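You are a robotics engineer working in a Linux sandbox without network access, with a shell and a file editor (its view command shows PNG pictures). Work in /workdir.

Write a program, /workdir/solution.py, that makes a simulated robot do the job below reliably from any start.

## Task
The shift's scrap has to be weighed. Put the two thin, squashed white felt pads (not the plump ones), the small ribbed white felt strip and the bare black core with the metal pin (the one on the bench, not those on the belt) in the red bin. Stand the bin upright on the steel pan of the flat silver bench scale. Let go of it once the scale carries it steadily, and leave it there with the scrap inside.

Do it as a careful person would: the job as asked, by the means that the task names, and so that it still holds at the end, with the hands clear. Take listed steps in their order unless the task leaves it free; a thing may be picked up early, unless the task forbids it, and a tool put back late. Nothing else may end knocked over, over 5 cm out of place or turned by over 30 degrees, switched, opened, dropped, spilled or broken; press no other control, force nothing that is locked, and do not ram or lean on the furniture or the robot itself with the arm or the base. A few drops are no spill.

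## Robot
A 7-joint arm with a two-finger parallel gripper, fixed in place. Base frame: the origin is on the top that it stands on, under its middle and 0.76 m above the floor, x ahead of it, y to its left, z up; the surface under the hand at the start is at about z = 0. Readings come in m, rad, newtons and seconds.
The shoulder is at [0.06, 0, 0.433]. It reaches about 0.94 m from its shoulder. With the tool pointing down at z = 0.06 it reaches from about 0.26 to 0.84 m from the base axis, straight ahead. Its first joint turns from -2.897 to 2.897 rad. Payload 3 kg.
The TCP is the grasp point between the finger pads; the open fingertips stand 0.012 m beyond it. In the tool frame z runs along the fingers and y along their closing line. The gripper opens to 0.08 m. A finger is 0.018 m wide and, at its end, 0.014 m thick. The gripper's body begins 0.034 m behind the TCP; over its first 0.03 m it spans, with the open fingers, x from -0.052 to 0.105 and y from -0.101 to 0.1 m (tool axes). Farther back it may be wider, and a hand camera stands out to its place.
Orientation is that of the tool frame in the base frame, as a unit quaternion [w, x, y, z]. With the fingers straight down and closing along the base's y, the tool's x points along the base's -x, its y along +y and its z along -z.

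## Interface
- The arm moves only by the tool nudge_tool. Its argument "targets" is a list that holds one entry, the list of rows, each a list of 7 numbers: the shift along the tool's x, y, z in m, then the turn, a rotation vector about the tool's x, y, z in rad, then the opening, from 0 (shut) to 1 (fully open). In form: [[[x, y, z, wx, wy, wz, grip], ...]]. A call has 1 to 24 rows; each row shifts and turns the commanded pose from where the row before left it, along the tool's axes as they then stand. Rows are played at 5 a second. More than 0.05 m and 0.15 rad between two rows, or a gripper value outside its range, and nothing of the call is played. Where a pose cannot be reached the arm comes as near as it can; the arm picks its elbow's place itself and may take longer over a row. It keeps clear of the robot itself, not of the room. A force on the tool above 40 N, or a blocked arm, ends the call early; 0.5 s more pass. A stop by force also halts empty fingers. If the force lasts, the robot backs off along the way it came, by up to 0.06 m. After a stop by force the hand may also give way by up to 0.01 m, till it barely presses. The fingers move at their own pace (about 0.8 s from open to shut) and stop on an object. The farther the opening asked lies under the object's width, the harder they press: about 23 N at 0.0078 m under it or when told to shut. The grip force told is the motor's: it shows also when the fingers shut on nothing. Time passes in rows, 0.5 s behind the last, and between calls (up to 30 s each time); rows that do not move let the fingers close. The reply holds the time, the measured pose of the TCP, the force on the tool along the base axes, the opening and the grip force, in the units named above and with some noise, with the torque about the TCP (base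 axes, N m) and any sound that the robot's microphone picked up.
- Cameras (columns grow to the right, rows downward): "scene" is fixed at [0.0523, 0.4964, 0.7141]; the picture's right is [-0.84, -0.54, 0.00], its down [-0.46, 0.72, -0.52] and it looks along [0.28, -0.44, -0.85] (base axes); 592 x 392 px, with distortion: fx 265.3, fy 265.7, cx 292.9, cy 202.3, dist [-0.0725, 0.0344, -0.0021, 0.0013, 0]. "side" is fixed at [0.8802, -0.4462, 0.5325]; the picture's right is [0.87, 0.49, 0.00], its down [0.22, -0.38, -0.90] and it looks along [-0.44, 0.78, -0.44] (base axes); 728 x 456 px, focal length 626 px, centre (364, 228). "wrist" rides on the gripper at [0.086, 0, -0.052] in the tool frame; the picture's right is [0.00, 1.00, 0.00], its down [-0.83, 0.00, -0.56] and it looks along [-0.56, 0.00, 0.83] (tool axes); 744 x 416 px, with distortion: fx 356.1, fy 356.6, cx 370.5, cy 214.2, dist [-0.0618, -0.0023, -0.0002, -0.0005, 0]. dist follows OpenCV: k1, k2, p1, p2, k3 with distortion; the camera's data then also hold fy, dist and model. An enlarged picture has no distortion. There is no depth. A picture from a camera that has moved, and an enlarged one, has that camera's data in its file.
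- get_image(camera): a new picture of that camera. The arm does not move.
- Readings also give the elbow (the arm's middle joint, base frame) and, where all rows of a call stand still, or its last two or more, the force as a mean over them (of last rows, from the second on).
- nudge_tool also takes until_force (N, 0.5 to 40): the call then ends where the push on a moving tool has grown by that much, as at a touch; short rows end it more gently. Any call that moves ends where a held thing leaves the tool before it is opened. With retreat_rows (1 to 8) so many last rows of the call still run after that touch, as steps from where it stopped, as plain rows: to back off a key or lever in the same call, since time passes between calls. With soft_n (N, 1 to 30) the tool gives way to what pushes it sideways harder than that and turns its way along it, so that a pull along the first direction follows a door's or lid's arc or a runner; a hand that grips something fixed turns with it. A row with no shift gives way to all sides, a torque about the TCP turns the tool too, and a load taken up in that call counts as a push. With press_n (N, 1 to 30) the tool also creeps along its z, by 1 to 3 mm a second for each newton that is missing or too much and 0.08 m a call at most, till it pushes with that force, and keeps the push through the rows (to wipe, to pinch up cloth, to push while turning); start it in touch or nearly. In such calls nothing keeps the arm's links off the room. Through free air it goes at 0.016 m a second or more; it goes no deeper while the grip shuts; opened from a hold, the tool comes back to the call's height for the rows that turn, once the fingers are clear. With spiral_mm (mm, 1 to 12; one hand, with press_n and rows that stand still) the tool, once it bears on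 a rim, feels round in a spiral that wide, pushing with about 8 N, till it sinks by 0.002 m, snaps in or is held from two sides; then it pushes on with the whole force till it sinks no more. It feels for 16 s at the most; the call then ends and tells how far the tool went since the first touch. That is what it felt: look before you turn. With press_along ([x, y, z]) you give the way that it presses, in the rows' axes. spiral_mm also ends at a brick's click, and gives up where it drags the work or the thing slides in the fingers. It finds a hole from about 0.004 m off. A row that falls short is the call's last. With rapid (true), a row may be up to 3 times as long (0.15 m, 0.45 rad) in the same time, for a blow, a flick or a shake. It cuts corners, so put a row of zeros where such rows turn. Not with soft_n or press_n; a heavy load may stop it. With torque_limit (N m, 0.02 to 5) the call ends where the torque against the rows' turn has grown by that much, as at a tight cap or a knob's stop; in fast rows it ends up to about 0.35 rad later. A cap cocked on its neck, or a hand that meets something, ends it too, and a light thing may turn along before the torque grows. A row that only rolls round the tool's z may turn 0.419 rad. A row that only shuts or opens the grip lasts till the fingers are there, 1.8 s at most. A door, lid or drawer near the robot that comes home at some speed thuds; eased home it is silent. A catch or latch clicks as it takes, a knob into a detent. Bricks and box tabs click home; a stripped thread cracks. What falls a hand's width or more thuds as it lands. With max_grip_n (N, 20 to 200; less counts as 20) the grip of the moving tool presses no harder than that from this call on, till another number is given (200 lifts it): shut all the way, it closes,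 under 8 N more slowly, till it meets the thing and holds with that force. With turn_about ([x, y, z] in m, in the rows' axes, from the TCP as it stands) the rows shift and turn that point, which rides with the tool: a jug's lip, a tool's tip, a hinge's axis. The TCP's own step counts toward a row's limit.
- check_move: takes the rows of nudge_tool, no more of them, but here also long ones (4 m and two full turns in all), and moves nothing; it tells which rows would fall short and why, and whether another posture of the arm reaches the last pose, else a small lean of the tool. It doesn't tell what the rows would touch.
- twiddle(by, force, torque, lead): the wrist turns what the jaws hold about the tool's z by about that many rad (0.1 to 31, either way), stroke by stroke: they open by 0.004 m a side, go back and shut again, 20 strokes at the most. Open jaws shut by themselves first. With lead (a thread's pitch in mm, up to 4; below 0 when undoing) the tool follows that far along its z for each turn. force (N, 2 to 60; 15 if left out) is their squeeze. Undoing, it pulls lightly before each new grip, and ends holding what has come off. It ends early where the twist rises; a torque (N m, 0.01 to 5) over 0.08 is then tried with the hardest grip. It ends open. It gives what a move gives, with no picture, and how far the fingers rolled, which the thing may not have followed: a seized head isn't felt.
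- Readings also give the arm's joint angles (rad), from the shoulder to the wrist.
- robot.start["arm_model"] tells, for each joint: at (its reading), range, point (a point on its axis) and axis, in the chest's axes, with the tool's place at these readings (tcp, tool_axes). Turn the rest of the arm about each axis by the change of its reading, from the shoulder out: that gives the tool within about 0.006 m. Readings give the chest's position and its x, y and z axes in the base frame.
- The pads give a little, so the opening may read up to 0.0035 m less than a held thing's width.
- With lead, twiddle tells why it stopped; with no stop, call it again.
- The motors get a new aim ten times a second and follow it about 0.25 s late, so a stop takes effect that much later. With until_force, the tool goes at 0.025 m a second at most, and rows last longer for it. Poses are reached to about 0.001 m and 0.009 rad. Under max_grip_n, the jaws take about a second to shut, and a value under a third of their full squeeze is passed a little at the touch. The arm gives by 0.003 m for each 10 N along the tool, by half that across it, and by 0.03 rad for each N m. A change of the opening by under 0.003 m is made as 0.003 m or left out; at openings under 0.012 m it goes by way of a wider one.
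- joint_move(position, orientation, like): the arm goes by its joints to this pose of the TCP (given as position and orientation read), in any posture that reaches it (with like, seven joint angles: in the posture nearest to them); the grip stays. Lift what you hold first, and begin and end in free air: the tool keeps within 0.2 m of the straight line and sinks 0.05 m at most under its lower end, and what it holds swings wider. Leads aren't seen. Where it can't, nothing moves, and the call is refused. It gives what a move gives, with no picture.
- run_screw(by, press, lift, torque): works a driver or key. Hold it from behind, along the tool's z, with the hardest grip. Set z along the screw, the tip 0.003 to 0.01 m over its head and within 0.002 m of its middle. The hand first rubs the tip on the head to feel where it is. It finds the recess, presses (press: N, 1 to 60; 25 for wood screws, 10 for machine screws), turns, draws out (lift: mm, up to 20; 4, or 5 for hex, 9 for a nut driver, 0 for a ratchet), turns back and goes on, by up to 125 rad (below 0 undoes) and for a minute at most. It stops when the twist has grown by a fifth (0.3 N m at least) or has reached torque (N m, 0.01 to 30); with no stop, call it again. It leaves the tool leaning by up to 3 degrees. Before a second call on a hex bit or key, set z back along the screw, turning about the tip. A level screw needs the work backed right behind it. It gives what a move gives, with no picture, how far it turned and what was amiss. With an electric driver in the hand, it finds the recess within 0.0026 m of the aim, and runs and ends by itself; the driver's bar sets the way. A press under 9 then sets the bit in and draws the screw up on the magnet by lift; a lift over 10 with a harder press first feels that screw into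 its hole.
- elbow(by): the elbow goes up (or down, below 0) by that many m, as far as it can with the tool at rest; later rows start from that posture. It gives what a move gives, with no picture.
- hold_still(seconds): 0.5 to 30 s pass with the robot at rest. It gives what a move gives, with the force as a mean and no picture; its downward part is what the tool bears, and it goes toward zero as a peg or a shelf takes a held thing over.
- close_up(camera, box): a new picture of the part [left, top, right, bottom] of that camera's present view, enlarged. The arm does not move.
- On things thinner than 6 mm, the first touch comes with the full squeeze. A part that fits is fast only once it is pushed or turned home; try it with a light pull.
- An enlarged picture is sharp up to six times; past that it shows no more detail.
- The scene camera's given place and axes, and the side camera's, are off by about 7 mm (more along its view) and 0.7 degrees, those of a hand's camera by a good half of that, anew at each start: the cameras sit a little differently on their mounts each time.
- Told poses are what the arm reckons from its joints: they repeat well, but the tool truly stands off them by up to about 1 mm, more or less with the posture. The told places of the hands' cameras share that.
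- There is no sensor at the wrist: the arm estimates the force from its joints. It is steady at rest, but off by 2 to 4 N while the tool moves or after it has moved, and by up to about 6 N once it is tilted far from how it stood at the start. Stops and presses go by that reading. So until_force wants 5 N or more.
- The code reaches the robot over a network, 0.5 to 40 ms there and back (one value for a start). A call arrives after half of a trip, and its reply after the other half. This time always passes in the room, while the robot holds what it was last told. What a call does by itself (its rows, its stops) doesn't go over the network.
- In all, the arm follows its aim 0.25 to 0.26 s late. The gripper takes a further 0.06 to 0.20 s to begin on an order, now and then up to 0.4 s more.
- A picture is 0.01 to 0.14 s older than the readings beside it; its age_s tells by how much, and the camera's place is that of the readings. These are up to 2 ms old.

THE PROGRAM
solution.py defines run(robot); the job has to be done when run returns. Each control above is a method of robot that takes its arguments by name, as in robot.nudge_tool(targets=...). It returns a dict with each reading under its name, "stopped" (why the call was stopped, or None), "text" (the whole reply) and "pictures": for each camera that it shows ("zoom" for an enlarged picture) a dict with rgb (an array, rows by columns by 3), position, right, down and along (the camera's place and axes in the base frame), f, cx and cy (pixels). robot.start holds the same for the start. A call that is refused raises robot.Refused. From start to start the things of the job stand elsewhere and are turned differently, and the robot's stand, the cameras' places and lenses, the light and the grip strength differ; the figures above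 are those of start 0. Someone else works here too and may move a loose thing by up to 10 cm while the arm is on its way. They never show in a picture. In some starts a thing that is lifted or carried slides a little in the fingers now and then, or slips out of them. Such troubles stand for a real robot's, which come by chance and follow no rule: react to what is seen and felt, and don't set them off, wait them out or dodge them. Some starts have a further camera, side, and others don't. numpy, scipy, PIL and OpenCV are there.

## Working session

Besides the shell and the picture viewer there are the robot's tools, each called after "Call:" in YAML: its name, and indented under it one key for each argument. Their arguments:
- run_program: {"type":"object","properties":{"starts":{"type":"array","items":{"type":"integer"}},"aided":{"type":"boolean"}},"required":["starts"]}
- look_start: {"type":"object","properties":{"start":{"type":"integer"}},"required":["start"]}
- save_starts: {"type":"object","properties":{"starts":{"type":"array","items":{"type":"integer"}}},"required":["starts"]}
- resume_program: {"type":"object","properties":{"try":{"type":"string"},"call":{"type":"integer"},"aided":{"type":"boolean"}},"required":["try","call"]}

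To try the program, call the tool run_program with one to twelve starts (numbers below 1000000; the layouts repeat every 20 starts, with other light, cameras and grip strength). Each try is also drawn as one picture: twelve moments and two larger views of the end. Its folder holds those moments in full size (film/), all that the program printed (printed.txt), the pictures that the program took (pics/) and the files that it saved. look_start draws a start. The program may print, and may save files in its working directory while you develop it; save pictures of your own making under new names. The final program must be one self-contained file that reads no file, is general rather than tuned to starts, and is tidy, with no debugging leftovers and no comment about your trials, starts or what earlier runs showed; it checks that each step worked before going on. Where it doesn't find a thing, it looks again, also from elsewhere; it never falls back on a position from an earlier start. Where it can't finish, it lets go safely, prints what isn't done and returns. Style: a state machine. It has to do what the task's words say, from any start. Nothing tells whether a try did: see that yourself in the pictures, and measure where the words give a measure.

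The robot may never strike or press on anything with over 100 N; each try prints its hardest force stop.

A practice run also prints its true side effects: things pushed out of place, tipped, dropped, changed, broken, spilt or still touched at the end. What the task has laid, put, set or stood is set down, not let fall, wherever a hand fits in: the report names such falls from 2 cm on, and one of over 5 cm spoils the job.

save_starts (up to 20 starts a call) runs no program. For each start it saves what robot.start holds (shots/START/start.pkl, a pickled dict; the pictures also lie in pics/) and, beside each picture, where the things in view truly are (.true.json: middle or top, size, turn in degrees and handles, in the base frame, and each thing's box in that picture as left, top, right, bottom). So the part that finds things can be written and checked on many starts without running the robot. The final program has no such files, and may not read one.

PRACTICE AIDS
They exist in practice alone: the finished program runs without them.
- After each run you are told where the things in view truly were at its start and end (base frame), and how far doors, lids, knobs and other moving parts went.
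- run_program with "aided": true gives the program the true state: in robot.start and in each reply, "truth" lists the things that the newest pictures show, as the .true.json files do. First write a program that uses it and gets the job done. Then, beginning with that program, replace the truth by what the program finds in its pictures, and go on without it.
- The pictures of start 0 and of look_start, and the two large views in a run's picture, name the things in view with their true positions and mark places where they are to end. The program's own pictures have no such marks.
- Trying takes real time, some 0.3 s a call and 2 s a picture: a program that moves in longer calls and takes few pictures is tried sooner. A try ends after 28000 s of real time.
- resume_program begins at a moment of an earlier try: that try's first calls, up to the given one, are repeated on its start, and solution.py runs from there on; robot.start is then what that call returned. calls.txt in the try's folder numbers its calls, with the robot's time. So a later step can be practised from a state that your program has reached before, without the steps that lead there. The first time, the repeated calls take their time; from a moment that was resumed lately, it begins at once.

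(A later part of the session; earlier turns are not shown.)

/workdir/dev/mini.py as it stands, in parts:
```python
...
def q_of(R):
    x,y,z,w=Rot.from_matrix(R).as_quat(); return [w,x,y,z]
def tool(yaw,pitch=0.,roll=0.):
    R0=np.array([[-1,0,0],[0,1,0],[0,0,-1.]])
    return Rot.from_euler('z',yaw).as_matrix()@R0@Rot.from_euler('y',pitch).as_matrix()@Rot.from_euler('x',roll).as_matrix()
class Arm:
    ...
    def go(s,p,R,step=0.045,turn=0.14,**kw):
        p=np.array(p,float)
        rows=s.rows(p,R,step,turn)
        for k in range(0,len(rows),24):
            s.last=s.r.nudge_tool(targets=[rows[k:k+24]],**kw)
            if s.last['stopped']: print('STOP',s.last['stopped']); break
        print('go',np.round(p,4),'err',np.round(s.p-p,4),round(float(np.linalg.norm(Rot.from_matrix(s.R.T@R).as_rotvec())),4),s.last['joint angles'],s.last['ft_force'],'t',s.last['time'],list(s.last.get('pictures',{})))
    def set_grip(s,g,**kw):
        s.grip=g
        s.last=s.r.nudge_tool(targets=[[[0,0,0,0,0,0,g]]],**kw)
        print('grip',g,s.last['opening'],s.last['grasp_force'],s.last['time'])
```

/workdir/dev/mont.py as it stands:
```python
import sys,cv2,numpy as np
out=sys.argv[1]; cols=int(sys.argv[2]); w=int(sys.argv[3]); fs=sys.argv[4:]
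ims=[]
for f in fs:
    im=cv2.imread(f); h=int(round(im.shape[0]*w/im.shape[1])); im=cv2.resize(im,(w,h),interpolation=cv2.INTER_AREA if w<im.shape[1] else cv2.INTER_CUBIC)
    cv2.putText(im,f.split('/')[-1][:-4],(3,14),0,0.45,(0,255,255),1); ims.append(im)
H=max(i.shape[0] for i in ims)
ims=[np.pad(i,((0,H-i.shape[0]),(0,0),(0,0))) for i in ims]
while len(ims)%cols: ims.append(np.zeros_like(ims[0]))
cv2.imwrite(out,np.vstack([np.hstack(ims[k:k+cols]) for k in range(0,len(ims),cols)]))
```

View /workdir/viz/a.png

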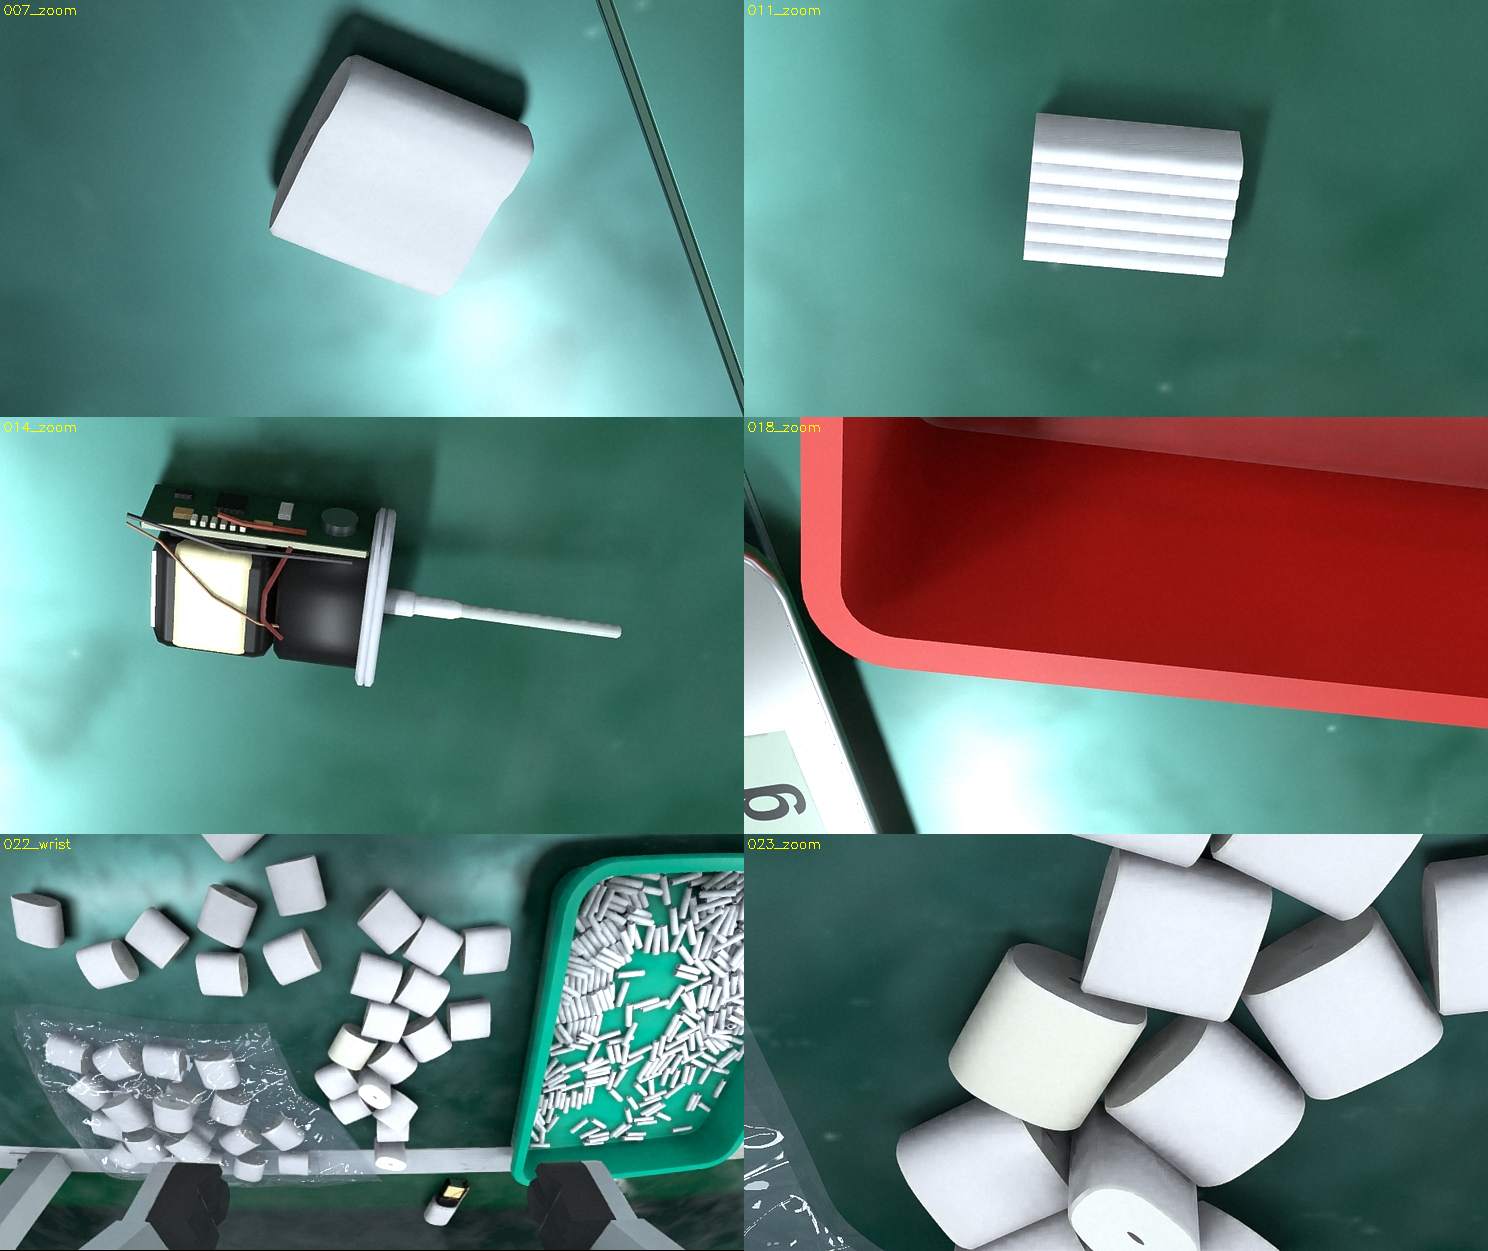

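View /workdir/viz/b.png

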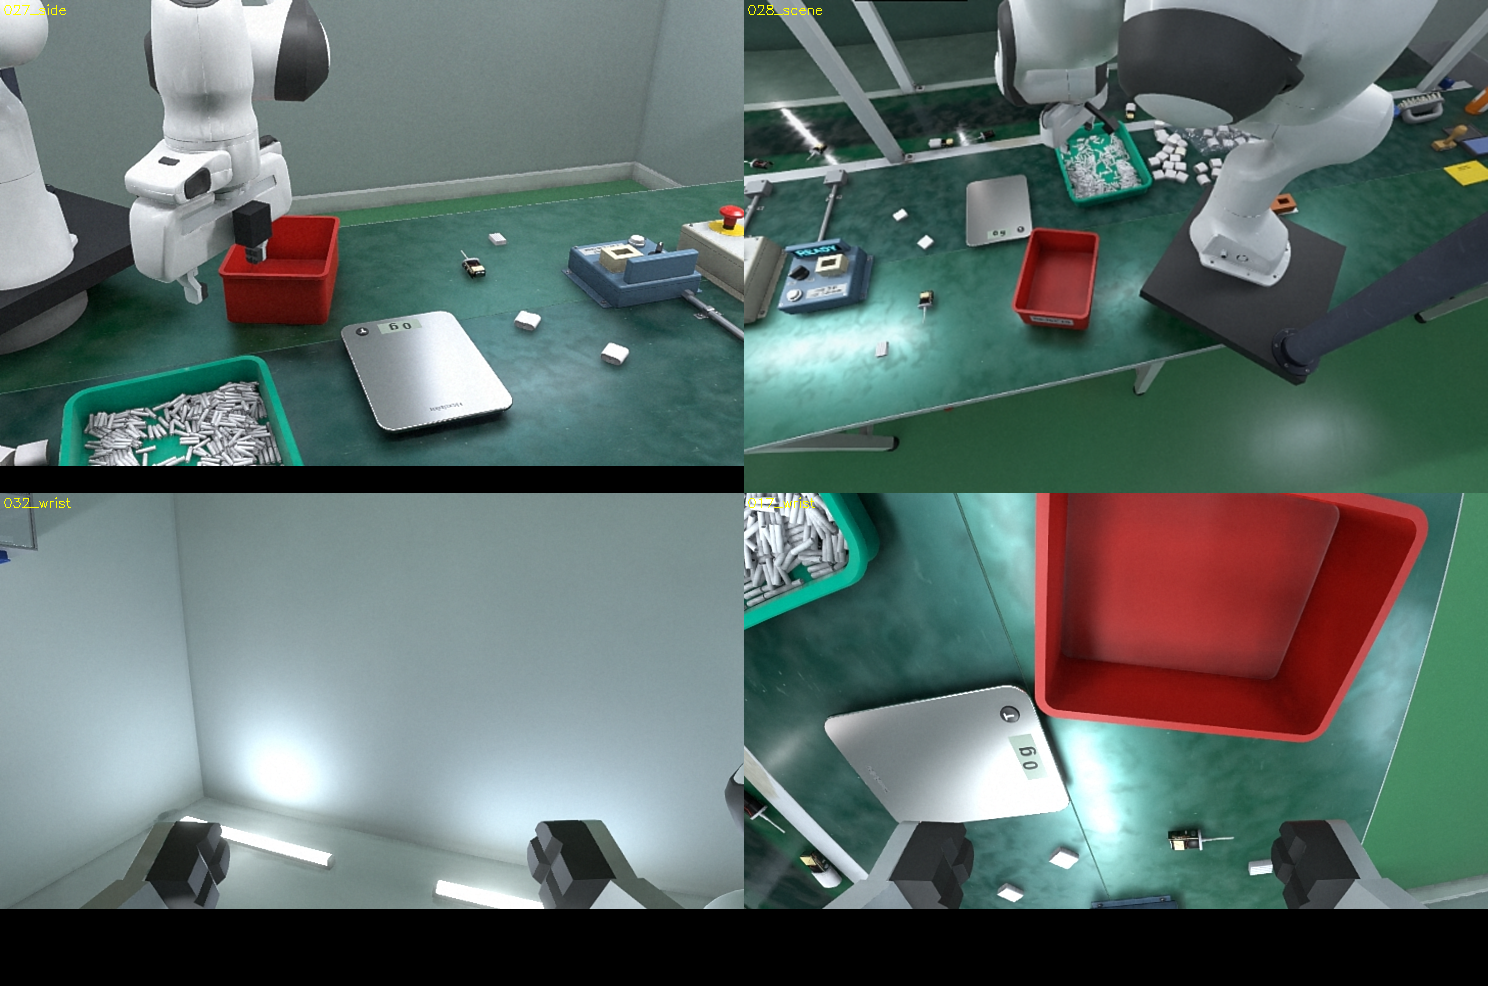

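```bash
cd /workdir; cat dev/mini.py > solution.py; cat >> solution.py <<'E'

def box_at(pic,P,half):
    d=np.array(P)-pic['position']; z=d@pic['along']
    u=pic['cx']+pic['f']*(d@pic['right'])/z; v=pic['cy']+pic['f']*(d@pic['down'])/z
    r=half*pic['f']/z
    return [float(u-r),float(v-r*0.7),float(u+r),float(v+r*0.7)]
def run(robot):
    a=Arm(robot)
    side=robot.start['pictures']['side']
    T={}
    for t in robot.start['truth']: T.setdefault(t['name'],[]).append(t)
    # hand portraits
    P=np.array([0.62,0.0,0.22]); d=P-side['position']; az=np.arctan2(d[1],d[0]); el=np.arctan2(-d[2],np.hypot(d[0],d[1]))
    print('az',az,'el',el)
    a.go(P,tool(az-np.pi/2,0,-el*0))
    robot.close_up(camera='side',box=box_at(side,P+[0,0,0.04],0.15))
    a.go(P,tool(az-np.pi/2,0,el))
    robot.close_up(camera='side',box=box_at(side,P+[0,0,0.04],0.15))
    a.go(P,tool(az-np.pi/2,0,-el))
    robot.close_up(camera='side',box=box_at(side,P+[0,0,0.04],0.15))
    a.go(P,tool(az-np.pi,-el,0))
    robot.close_up(camera='side',box=box_at(side,P+[0,0,0.04],0.15))
    a.go(P,tool(az-np.pi,0.9,0))
    robot.close_up(camera='side',box=box_at(side,P+[0,0,0.04],0.15))
    a.go([0.5,0.3,0.25],tool(0.5))
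    b=T['reject bin'][0]; bc=np.array(b['centre']); by=np.radians(b['yaw']+180)
    def pick(c,yaw,k):
        a.go([c[0],c[1],0.12],tool(yaw))
        a.go([c[0],c[1],0.03],tool(yaw))
        a.go([c[0],c[1],0.0135],tool(yaw),until_force=6)
        a.set_grip(0.0)
        robot.get_image(camera='wrist')
        a.go([c[0],c[1],0.14],tool(yaw))
        print(a.last['opening'],a.last['grasp_force'])
        w=a.last['opening']
        off=np.array([np.cos(by+np.pi/2),np.sin(by+np.pi/2)])*0.04*k
        a.go([bc[0]+off[0],bc[1]+off[1],0.14],tool(by))
        robot.get_image(camera='wrist')
        a.go([bc[0]+off[0],bc[1]+off[1],0.07],tool(by))
        a.go([bc[0]+off[0],bc[1]+off[1],0.04],tool(by),until_force=6)
        print(a.last['text'])
        robot.close_up(camera='side',box=box_at(side,bc+[0,0,0.05],0.2))
        a.go(a.p+[0,0,0.002],tool(by))
        a.set_grip((w+0.012)/0.08)
        a.go([bc[0]+off[0],bc[1]+off[1],0.16],tool(by))
        a.set_grip(1.0)
    pick([0.689,0.359],np.radians(-2),-1)
    pick([0.558,0.601],np.radians(45),0)
    pick([0.552+0.018*0.707,0.481-0.018*0.707],np.radians(-45),1)
    # bin by its far long wall
    n=np.array([np.cos(by),np.sin(by),0])
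    g=bc+n*0.0725; g[2]=0.15
    a.set_grip(0.5)
    a.go(g,tool(by-np.pi/2)); g[2]=0.068
    a.go(g,tool(by-np.pi/2),until_force=6)
    a.set_grip(0.0)
    r=robot.hold_still(seconds=1); print(r['ft_force'],r['ft_torque'],r['opening'],r['grasp_force'])
    robot.close_up(camera='side',box=box_at(side,g,0.08))
    a.go(g+[0,0,0.04],tool(by-np.pi/2),step=0.01)
    r=robot.hold_still(seconds=1); print(r['ft_force'],r['ft_torque'],r['opening'],r['grasp_force'])
    r=robot.get_image(camera='wrist'); print([t for t in r['truth'] if 'bin' in t['name']])
    robot.close_up(camera='side',box=box_at(side,g,0.2))
    y2=np.radians(-45); g2=np.array([0.614,0.164,0.108])+0.0725*np.array([np.cos(y2),np.sin(y2),0])
    a.go(g2,tool(y2-np.pi/2),step=0.02,turn=0.08)
    r=robot.get_image(camera='wrist'); print([t for t in r['truth'] if 'bin' in t['name']])
    r=robot.hold_still(seconds=1); print(r['ft_force'],r['ft_torque'],r['opening'],r['grasp_force'])
    a.go(g2-[0,0,0.035],tool(y2-np.pi/2),step=0.002,until_force=5)
    print(a.last['text'])
    r=robot.hold_still(seconds=1); print(r['ft_force'],r['ft_torque'],r['opening'],r['grasp_force'])
    r=robot.get_image(camera='wrist'); print([t for t in r['truth'] if 'bin' in t['name']])
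    robot.get_image(camera='scene')
    a.set_grip(0.4)
    a.go(a.p+[0,0,0.15],a.R)
    r=robot.joint_move(position=[0.45,0.2,0.3],orientation=q_of(tool(0.4)),like=[0.4,0,0,2.4,0,0.8,0]); print(r['text']); a.last=r
    robot.get_image(camera='wrist')
E
```

```text
(no output)
```

Call:
run_program:
  starts: [0]
  aided: true

```text
start 0: the program ran to its end; ended at 97 s after 77 calls; force stops 0; side effects: crushed pad was let fall 3 cm into its place; picture: runs/003_start0/film.png
truly, at the start (base frame, m): crushed pad middle [0.816, 0.338, 0.006], turned -10.0 degrees; reject bin middle [0.322, 0.265, 0.043], turned -153.0 degrees; crushed pad middle [0.689, 0.359, 0.006], turned -2.0 degrees; ribbed felt strip middle [0.558, 0.601, 0.005], turned -135.0 degrees; core with a torn wire middle [0.552, 0.481, 0.009], turned -135.0 degrees; bench scale pan top [0.614, 0.164, 0.018], turned -135.0 degrees; bench scale tare button middle [0.501, 0.199, 0.019], slid to -0.0 (shut 0.0, open 0.002); bench scale middle [0.601, 0.177, 0.009], turned -135.0 degrees; wick sleeve middle [0.427, 0.039, 0.009], turned -86.0 degrees; wick sleeve middle [0.428, 0.031, 0.012], turned -79.0 degrees; wick sleeve middle [0.433, 0.027, 0.013], turned -82.0 degrees; wick sleeve middle [0.416, 0.017, 0.017], turned 3.0 degrees; wick sleeve middle [0.441, 0.027, 0.009], turned -74.0 degrees; wick sleeve middle [0.408, 0.019, 0.013], turned 10.0 degrees; wick sleeve middle [0.445, 0.023, 0.008], turned -72.0 degrees; wick sleeve middle [0.416, 0.013, 0.013], turned -52.0 degrees
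truly, at the end (base frame, m): crushed pad middle [0.816, 0.338, 0.006], turned -10.0 degrees; reject bin middle [0.613, 0.166, 0.061], turned 135.0 degrees; crushed pad middle [0.585, 0.138, 0.027], turned -45.0 degrees; ribbed felt strip middle [0.558, 0.601, 0.005], turned -135.0 degrees; core with a torn wire middle [0.629, 0.208, 0.03], turned -136.0 degrees; bench scale pan top [0.614, 0.164, 0.018], turned -135.0 degrees; bench scale tare button middle [0.501, 0.199, 0.019], slid to -0.0 (shut 0.0, open 0.002); bench scale middle [0.601, 0.177, 0.009], turned -135.0 degrees; wick sleeve middle [0.427, 0.039, 0.009], turned -86.0 degrees; wick sleeve middle [0.428, 0.031, 0.012], turned -79.0 degrees; wick sleeve middle [0.43, 0.034, 0.009], turned -84.0 degrees; wick sleeve middle [0.433, 0.027, 0.013], turned -82.0 degrees; wick sleeve middle [0.441, 0.027, 0.009], turned -74.0 degrees; wick sleeve middle [0.416, 0.017, 0.017], turned 3.0 degrees; wick sleeve middle [0.445, 0.023, 0.008], turned -72.0 degrees; wick sleeve middle [0.453, 0.029, 0.005], turned -117.0 degrees
truly, parts that move: bench scale tare button slides from 0 (shut) to 2 (open) mm: -0 at the start, -0 to -0 on the way, -0 at the end; tester power switch turns from 0 (shut) to 90 (open) degrees: 90 at the start, 90 to 90 on the way, 90 at the end; test key slides from 0 (shut) to 5 (open) mm: -0 at the start, -0 to -0 on the way, -0 at the end; call lamp switch turns from 0 (shut) to 90 (open) degrees: 0 at the start, 0 to 0 on the way, 0 at the end; emergency stop slides from 0 (shut) to 9 (open) mm: -0 at the start, -0 to -0 on the way, -0 at the end
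0.2979 0.068 ] err [-0.0002 -0.0003 -0.0003] 0.0031 [1.033, 0.606, -0.159, 2.435, 0.731, 0.141, 1.276] [-0.2, -2.0, 0.7] t 75.7 []
grip 0.0 0.0039 22.8 76.8
[-1.3, 0.4, 0.1] [0.32, -0.05, 0.04] 0.0039 23.0
go [0.3866 0.2979 0.108 ] err [ 0.0003 -0.     -0.0007] 0.0083 [1.154, 0.49, -0.288, 2.494, 0.648, 0.213, 1.36] [-0.1, -0.7, -2.8] t 79.9 []
[0.0, -0.8, -2.8] [0.16, -0.18, 0.12] 0.0039 23.5
[{'name': 'reject bin', 'centre': [0.321, 0.264, 0.081], 'size': [0.153, 0.203, 0.085], 'yaw': -153.0, 'tilt': 1, 'foot_top_z': [0.037, 0.125]}]
go [0.6653 0.1127 0.108 ] err [ 0.0007 -0.0002 -0.0013] 0.0098 [0.775, 0.878, -0.595, 1.861, 0.773, 0.654, 2.058] [-0.9, -0.3, -1.1] t 85.4 []
[{'name': 'reject bin', 'centre': [0.613, 0.165, 0.081], 'size': [0.153, 0.203, 0.085], 'yaw': 135.0, 'tilt': 1, 'foot_top_z': [0.037, 0.125]}]
[-0.4, 0.0, -1.3] [0.01, -0.24, -0.05] 0.0039 22.9
STOP stopped in row 12: the force on the tool changed by as much as was asked; the commanded pose now lies on the row's line, as far along as the tool got
go [0.6653 0.1127 0.073 ] err [ 0.0006 -0.      0.0132] 0.0073 [0.799, 0.948, -0.621, 1.827, 0.871, 0.67, 2.011] [0.3, -1.0, -1.2] t 89.9 []
time: 89.9
position: [0.6659, 0.1127, 0.0862]
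orientation: [-0.002, 0.924, 0.382, -0.003]
ft_force: [0.3, -1.0, -1.2]
ft_torque: [0.03, -0.19, 0.07]
opening: 0.0039
grasp_force: 23.2
joint angles: [0.799, 0.948, -0.621, 1.827, 0.871, 0.67, 2.011]
elbow: [0.301, 0.1791, 0.5629]
joints allow a turn about the tool's z of: [0.175, -6.283]
chest position: [-0.0002, -0.0, 0.4329]
chest axes: [[1.0, 0.0, 0.0], [0.0, 1.0, 0.0], [0.0, 0.0, 1.0]]
stopped in row 12: the force on the tool changed by as much as was asked; the commanded pose now lies on the row's line, as far along as the tool got
[0.3, -1.0, -1.2] [0.03, -0.2, 0.07] 0.0039 23.0
[{'name': 'reject bin', 'centre': [0.613, 0.166, 0.061], 'size': [0.153, 0.203, 0.085], 'yaw': 135.0, 'tilt': 0, 'foot_top_z': [0.018, 0.104]}]
grip 0.4 0.032 0.0 92.6
go [0.6656 0.1131 0.2364] err [-0.0001  0.     -0.0003] 0.0033 [1.033, 0.719, -0.929, 1.923, 0.756, 0.89, 2.07] [-0.8, 0.2, 0.0] t 93.9 []
time: 97.3
position: [0.4507, 0.2003, 0.3001]
orientation: [-0.002, -0.199, 0.98, 0.0]
ft_force: [1.0, -0.9, 1.1]
ft_torque: [0.13, -0.03, 0.03]
opening: 0.032
grasp_force: 0.1
joint angles: [0.443, -0.108, 0.031, 2.576, 0.005, 0.677, 0.068]
elbow: [0.1018, 0.023, 0.7561]
chest position: [-0.0002, -0.0, 0.4329]
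chest axes: [[1.0, 0.0, 0.0], [0.0, 1.0, 0.0], [0.0, 0.0, 1.0]]
```

```bash
cd /workdir; P=runs/003_start0/pics; grep -E "^(go|grip|STOP|0\.|az)" runs/003_start0/printed.txt | cut -c1-175 | sed -n 7,48p; ls $P/*.png | xargs -n1 basename | tr '\n' ' '; python3 dev/mont.py viz/a.png 3 520 $(ls $P/*zoom.png | head -9)
```

```text
go [0.5  0.3  0.25] err [ 0.0016 -0.0009  0.0005] 0.0041 [0.829, 0.243, -0.23, 2.279, 0.096, 0.63, 0.03] [-0.2, -0.6, 1.2] t 18.1 []
go [0.689 0.359 0.12 ] err [-0.0003  0.0009  0.001 ] 0.0042 [0.723, 0.995, -0.26, 1.384, 0.305, 0.799, 0.4] [-1.3, -0.4, 1.1] t 20.6 []
go [0.689 0.359 0.03 ] err [0.0005 0.0001 0.0003] 0.0037 [0.684, 1.204, -0.222, 1.239, 0.312, 0.73, 0.407] [-0.6, -1.2, 0.5] t 21.9 []
go [0.689  0.359  0.0135] err [ 0.0003 -0.0003 -0.0001] 0.0053 [0.675, 1.248, -0.215, 1.203, 0.309, 0.719, 0.401] [0.1, -0.5, 1.8] t 23.1 []
grip 0.0 0.0167 23.0 24.4
go [0.689 0.359 0.14 ] err [-0.0006  0.0009  0.    ] 0.0095 [0.731, 0.963, -0.274, 1.389, 0.305, 0.841, 0.401] [0.1, -0.9, 0.6] t 25.6 []
0.0167 23.0
go [0.3402 0.2294 0.14  ] err [-0.0001 -0.0013 -0.0012] 0.0072 [0.888, 0.246, -0.133, 2.803, 0.274, 0.094, 0.016] [0.8, 0.2, 1.4] t 27.9 []
go [0.3402 0.2294 0.07  ] err [ 0.      0.0005 -0.0005] 0.0046 [0.693, 0.522, 0.066, 2.707, 0.332, -0.096, -0.049] [0.5, -0.6, 1.0] t 28.9 []
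STOP stopped in row 1: the force on the tool changed by as much as was asked; the commanded pose now lies on the row's line, as far along as the tool got
go [0.3402 0.2294 0.04  ] err [ 0.0006 -0.0002  0.0113] 0.0029 [0.67, 0.593, 0.08, 2.677, 0.321, -0.136, -0.051] [-0.8, -0.7, 2.0] t 30.5 []
go [0.3408 0.2292 0.0533] err [0.0002 0.     0.    ] 0.0107 [0.677, 0.583, 0.073, 2.677, 0.318, -0.117, -0.056] [-0.7, -1.3, 0.1] t 31.2 []
grip 0.35875 0.0284 0.1 32.2
go [0.3402 0.2294 0.16  ] err [-0.0005 -0.0002 -0.0005] 0.0073 [0.979, 0.162, -0.237, 2.824, 0.202, 0.159, 0.073] [-0.5, 0.0, -0.3] t 33.3 []
grip 1.0 0.0801 0.0 34.4
go [0.558 0.601 0.12 ] err [-0.0014  0.0012  0.0002] 0.0057 [0.934, 1.22, -0.098, 0.92, 0.108, 1.007, 0.052] [-0.6, -0.4, 2.3] t 37.0 []
go [0.558 0.601 0.03 ] err [-0.0007 -0.0004 -0.0001] 0.0031 [0.906, 1.562, -0.084, 0.524, 0.096, 1.058, 0.07] [-0.4, -0.9, 1.2] t 38.3 []
go [0.558  0.601  0.0135] err [-0.0008 -0.0003  0.0144] 0.0037 [0.901, 1.593, -0.075, 0.471, 0.084, 1.075, 0.073] [0.2, -0.9, -0.4] t 39.0 []
grip 0.0 0.0 18.0 40.4
go [0.558 0.601 0.14 ] err [-0.0001  0.      0.0001] 0.0053 [0.916, 1.168, -0.068, 0.965, 0.075, 1.009, 0.059] [-0.1, -0.8, -0.1] t 41.9 []
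0.0 17.9
go [0.322 0.265 0.14 ] err [-0.0003  0.     -0.0006] 0.0068 [0.925, 0.255, -0.082, 2.773, 0.227, 0.113, 0.154] [0.3, 0.7, 0.8] t 44.4 []
go [0.322 0.265 0.07 ] err [ 0.0001  0.0002 -0.0001] 0.0061 [0.829, 0.524, 0.024, 2.681, 0.265, -0.061, 0.115] [-0.3, -1.1, 0.1] t 45.4 []
STOP stopped in row 1: the force on the tool changed by as much as was asked; the commanded pose now lies on the row's line, as far along as the tool got
go [0.322 0.265 0.04 ] err [ 0.0005 -0.0006  0.0066] 0.0042 [0.799, 0.613, 0.047, 2.644, 0.257, -0.117, 0.113] [-0.1, -0.9, 0.3] t 47.2 []
go [0.3225 0.2644 0.0486] err [-0.0003  0.0001  0.0002] 0.0084 [0.782, 0.604, 0.058, 2.649, 0.248, -0.115, 0.105] [-0.4, -0.8, -0.5] t 48.0 []
grip 0.15 0.0121 0.1 48.9
go [0.322 0.265 0.16 ] err [-0.0001  0.0002  0.0004] 0.0068 [0.997, 0.175, -0.168, 2.791, 0.147, 0.176, 0.218] [0.2, -1.0, 0.7] t 50.1 []
grip 1.0 0.0797 0.2 51.5
go [0.5647 0.4683 0.12  ] err [-0.0009  0.0002 -0.001 ] 0.0095 [1.052, 0.92, -0.353, 1.571, 0.431, 0.737, 1.293] [-0.3, -0.8, 0.0] t 53.8 []
go [0.5647 0.4683 0.03  ] err [ 0.0008 -0.0005 -0.0003] 0.004 [1.007, 1.119, -0.298, 1.452, 0.454, 0.639, 1.286] [-0.9, -1.3, 0.3] t 54.9 []
go [0.5647 0.4683 0.0135] err [ 0.0004  0.0001 -0.0005] 0.0045 [0.998, 1.161, -0.29, 1.419, 0.454, 0.628, 1.29] [0.1, -1.1, 1.2] t 56.0 []
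grip 0.0 0.0252 23.1 57.4
go [0.5647 0.4683 0.14  ] err [-0.0004 -0.0005 -0.0002] 0.0029 [1.07, 0.88, -0.375, 1.59, 0.422, 0.757, 1.293] [-0.2, -1.3, 0.1] t 58.5 []
0.0252 23.0
go [0.3038 0.3006 0.14  ] err [ 0.0009 -0.0004 -0.0002] 0.0046 [1.012, 0.274, -0.084, 2.728, 0.199, 0.141, 0.265] [0.0, 0.2, -0.8] t 60.8 []
go [0.3038 0.3006 0.07  ] err [ 0.0002 -0.0003  0.    ] 0.0029 [0.932, 0.532, 0.01, 2.644, 0.236, -0.035, 0.234] [0.2, -0.8, 0.2] t 62.0 []
STOP stopped in row 1: the force on the tool changed by as much as was asked; the commanded pose now lies on the row's line, as far along as the tool got
go [0.3038 0.3006 0.04  ] err [0.0008 0.0003 0.0109] 0.0099 [0.899, 0.604, 0.037, 2.615, 0.229, -0.087, 0.225] [-0.5, 0.0, 1.2] t 63.7 []
go [0.3046 0.3009 0.0529] err [-0.0003  0.0001 -0.0004] 0.0101 [0.922, 0.593, 0.019, 2.611, 0.236, -0.056, 0.234] [0.1, 0.1, -0.3] t 64.4 []
grip 0.46499999999999997 0.0371 0.0 65.4
go [0.3038 0.3006 0.16  ] err [-0.0009 -0.0007  0.0002] 0.0031 [1.089, 0.195, -0.164, 2.749, 0.148, 0.201, 0.314] [0.1, -0.3, 0.4] t 66.6 []
000_scene.png 000_side.png 000_wrist.png 002_zoom.png 005_zoom.png 007_zoom.png 010_zoom.png 012_zoom.png 020_wrist.png 023_wrist.png 027_zoom.png 037_wrist.png 041_wrist.png 044_zoom.png 055_wrist.png 058_wrist.png 062_zoom.png 074_zoom.png 078_wrist.png 079_zoom.png 081_wrist.png 086_wrist.png 087_scene.png 092_wrist.png 
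```

View /workdir/viz/a.png

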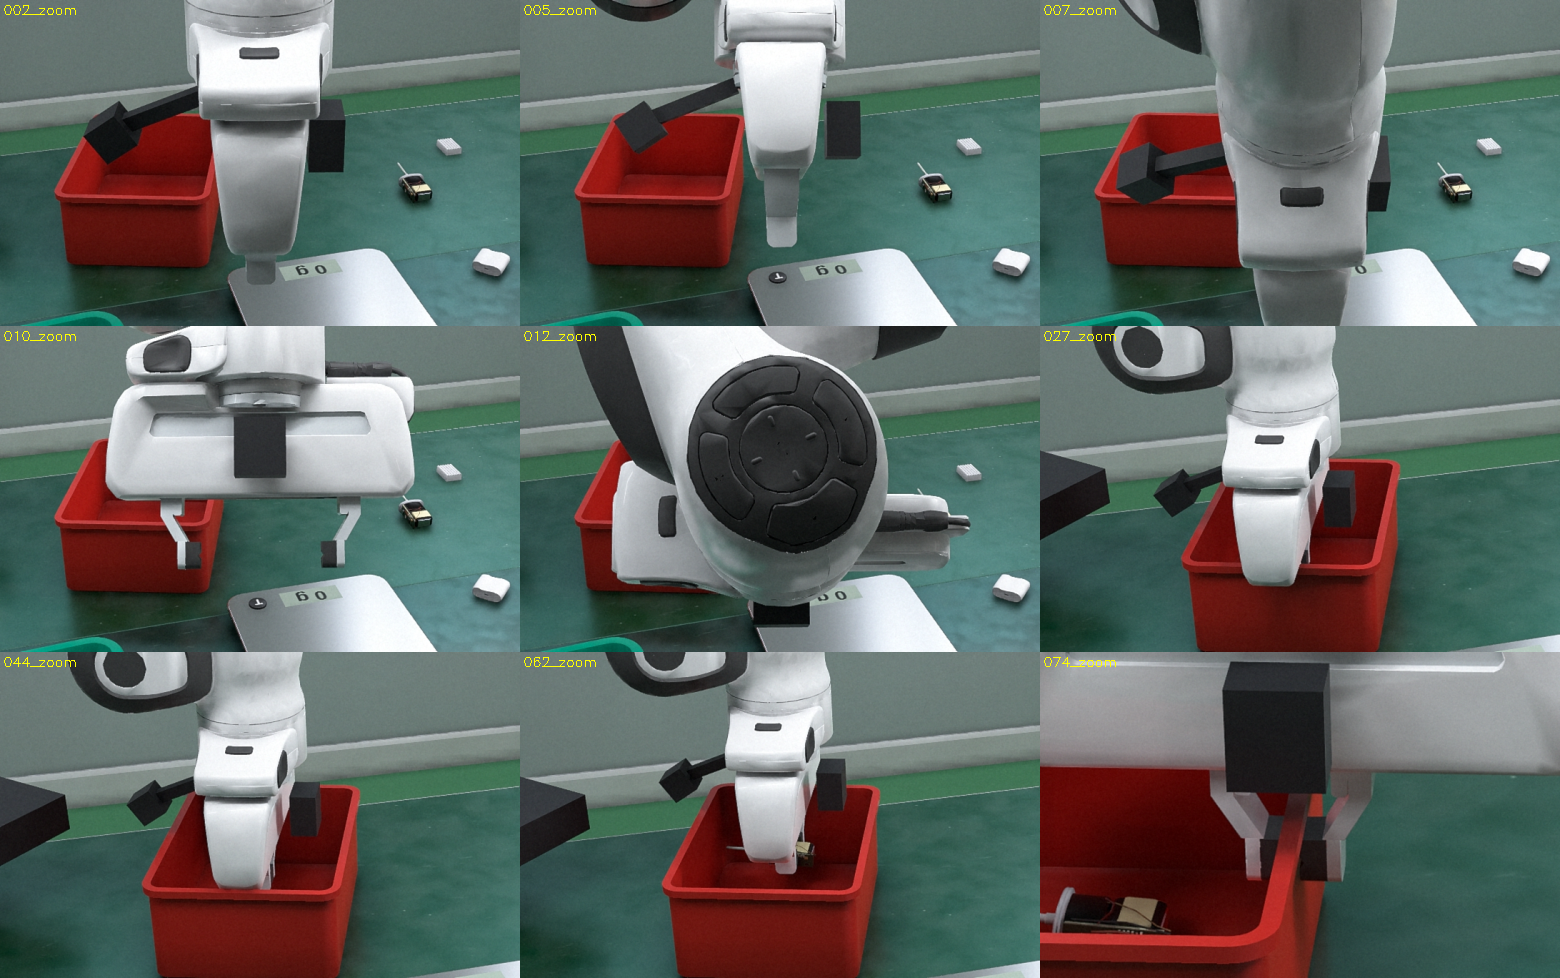

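```bash
cd /workdir; cat > dev/handfit.py <<'E'
import json,cv2,numpy as np,sys
sys.path.insert(0,'dev'); from mini import *
def edges(a,b,step=0.006):
    n=max(2,int(np.linalg.norm(np.subtract(a,b))/step)+2); return np.linspace(a,b,n)
def loft(rings):
    out=[]
    rings=[np.array(r,float) for r in rings]
    for r in rings:
        for k in range(len(r)): out.append(edges(r[k],r[(k+1)%len(r)]))
    for r,s in zip(rings,rings[1:]):
        for a,b in zip(r,s): out.append(edges(a,b))
    return np.vstack(out)
def rect(x0,x1,y0,y1,z): return [(x0,y0,z),(x1,y0,z),(x1,y1,z),(x0,y1,z)]
slab=loft([rect(-.017,.017,-.099,.099,-.034),rect(-.02,.02,-.102,.102,-.042),rect(-.03,.03,-.1,.1,-.1)])
box=loft([rect(-.052,-.03,-.016,.016,-.046),rect(-.052,-.03,-.016,.016,-.087)])
cube=loft([rect(-.013,.013,-.013,.013,0),rect(-.013,.013,-.013,.013,-.026)])@Rot.from_euler('y',-np.radians(34)).as_matrix().T+[.086,0,-.052]
stalk=loft([rect(.085,.085,-.005,.005,-.062),rect(.03,.03,-.005,.005,-.09)])
def fingers(w):
    return np.vstack([loft([rect(-.009,.009,s*w/2,s*(w/2+.014),.012),rect(-.009,.009,s*w/2,s*(w/2+.014),-.006),rect(-.0105,.0105,s*(w/2+.012),s*(w/2+.026),-.034)]) for s in (1,-1)])
HAND=np.vstack([slab,box,cube,stalk])
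if __name__=='__main__':
    import pickle
    side=pickle.load(open('shots/0/start.pkl','rb'))['pictures']['side']
    P=np.array([0.62,0.0,0.22]); d=P-side['position']; az=np.arctan2(d[1],d[0]); el=np.arctan2(-d[2],np.hypot(d[0],d[1]))
    ims=[]
    for n,R in [('005',tool(az-np.pi/2,0,el)),('010',tool(az-np.pi,-el,0))]:
        c=json.load(open(f'runs/003_start0/pics/{n}_zoom.json')); im=cv2.imread(f'runs/003_start0/pics/{n}_zoom.png')
        X=np.vstack([HAND,fingers(0.08)])@R.T+P-c['position']+np.array(eval(sys.argv[1]))
        z=X@c['along']; u=c['cx']+c['f']*(X@c['right'])/z; v=c['cy']+c['f']*(X@c['down'])/z
        for a,b in zip(u,v): cv2.circle(im,(int(a),int(b)),1,(0,255,255),-1)
        ims.append(im)
    cv2.imwrite('viz/a.png',np.hstack(ims))
E
python3 dev/handfit.py "[0,0,0]"
```

```text
(no output)
```

View /workdir/viz/a.png

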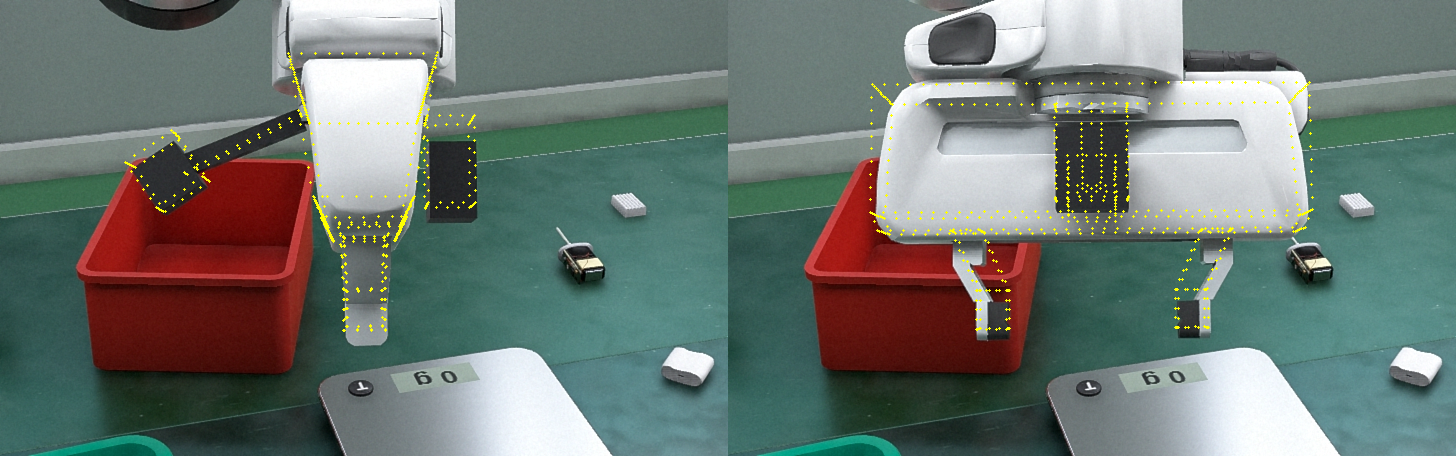

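```bash
cd /workdir; cat > dev/deep.py <<'E'
import sys; sys.path.insert(0,'dev')
from handfit import *
P=np.vstack([HAND,fingers(0.045)])
print(len(P))
for m in (0.005,0.008,0.011):
  res=[]
  for yaw in range(0,91,10):
    for pitch in range(-50,21,5):
        for roll in range(-40,41,5):
            R=tool(np.radians(yaw),np.radians(pitch),np.radians(roll))
            X=P@R.T; body=X[:len(HAND)]
            for z in np.arange(0.02,0.062,0.002):
                if body[:,2].min()+z<0.024 or X[:,2].min()+z<0.006: continue
                L=X[X[:,2]+z<0.085+0.004]
                ext=L.max(0)-L.min(0)
                if ext[0]<0.139-2*m and ext[1]<0.189-2*m:
                    c=-(L.max(0)+L.min(0))/2
                    res.append((round(z,3),yaw,pitch,roll,round(c[0],3),round(c[1],3),round(body[:,2].min()+z,3)));break
  res.sort(key=lambda r:(r[0],abs(r[2])+abs(r[3])))
  print('margin',m,'n<=.03',sum(r[0]<=.03 for r in res),'n<=.034',sum(r[0]<=.034 for r in res))
  for zz in (0.024,0.028,0.032,0.036):
    r=[tuple(float(v) for v in x) for x in res if x[0]<=zz and x[3]>=0]; r.sort(key=lambda r:np.hypot(r[2],r[3]))
    print(zz,r[:5])
E
python3 dev/deep.py
```

```text
738
margin 0.005 n<=.03 0 n<=.034 0
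0.024 []
0.028 []
0.032 []
0.036 [(0.036, 20.0, 10.0, 20.0, 0.002, -0.045, 0.031)]
margin 0.008 n<=.03 0 n<=.034 0
0.024 []
0.028 []
0.032 []
0.036 []
margin 0.011 n<=.03 0 n<=.034 0
0.024 []
0.028 []
0.032 []
0.036 []
```

```bash
cd /workdir; sed -i 's/range(-50,21,5)/range(-30,66,5)/; s/range(0,91,10)/range(-90,91,10)/; s/range(-40,41,5)/range(0,51,5)/' dev/deep.py; python3 dev/deep.py
```

```text
738
margin 0.005 n<=.03 0 n<=.034 0
0.024 []
0.028 []
0.032 []
0.036 [(0.036, -30.0, 10.0, 20.0, -0.035, -0.029, 0.031), (0.036, 20.0, 10.0, 20.0, 0.002, -0.045, 0.031)]
margin 0.008 n<=.03 0 n<=.034 0
0.024 []
0.028 []
0.032 []
0.036 []
margin 0.011 n<=.03 0 n<=.034 0
0.024 []
0.028 []
0.032 []
0.036 []
```

```bash
cd /workdir; P=runs/003_start0/pics; python3 dev/mont.py viz/a.png 3 520 $P/020_wrist.png $P/023_wrist.png $P/055_wrist.png $P/058_wrist.png $P/078_wrist.png $P/079_zoom.png $P/081_wrist.png $P/086_wrist.png $P/092_wrist.png
```

```text
(no output)
```

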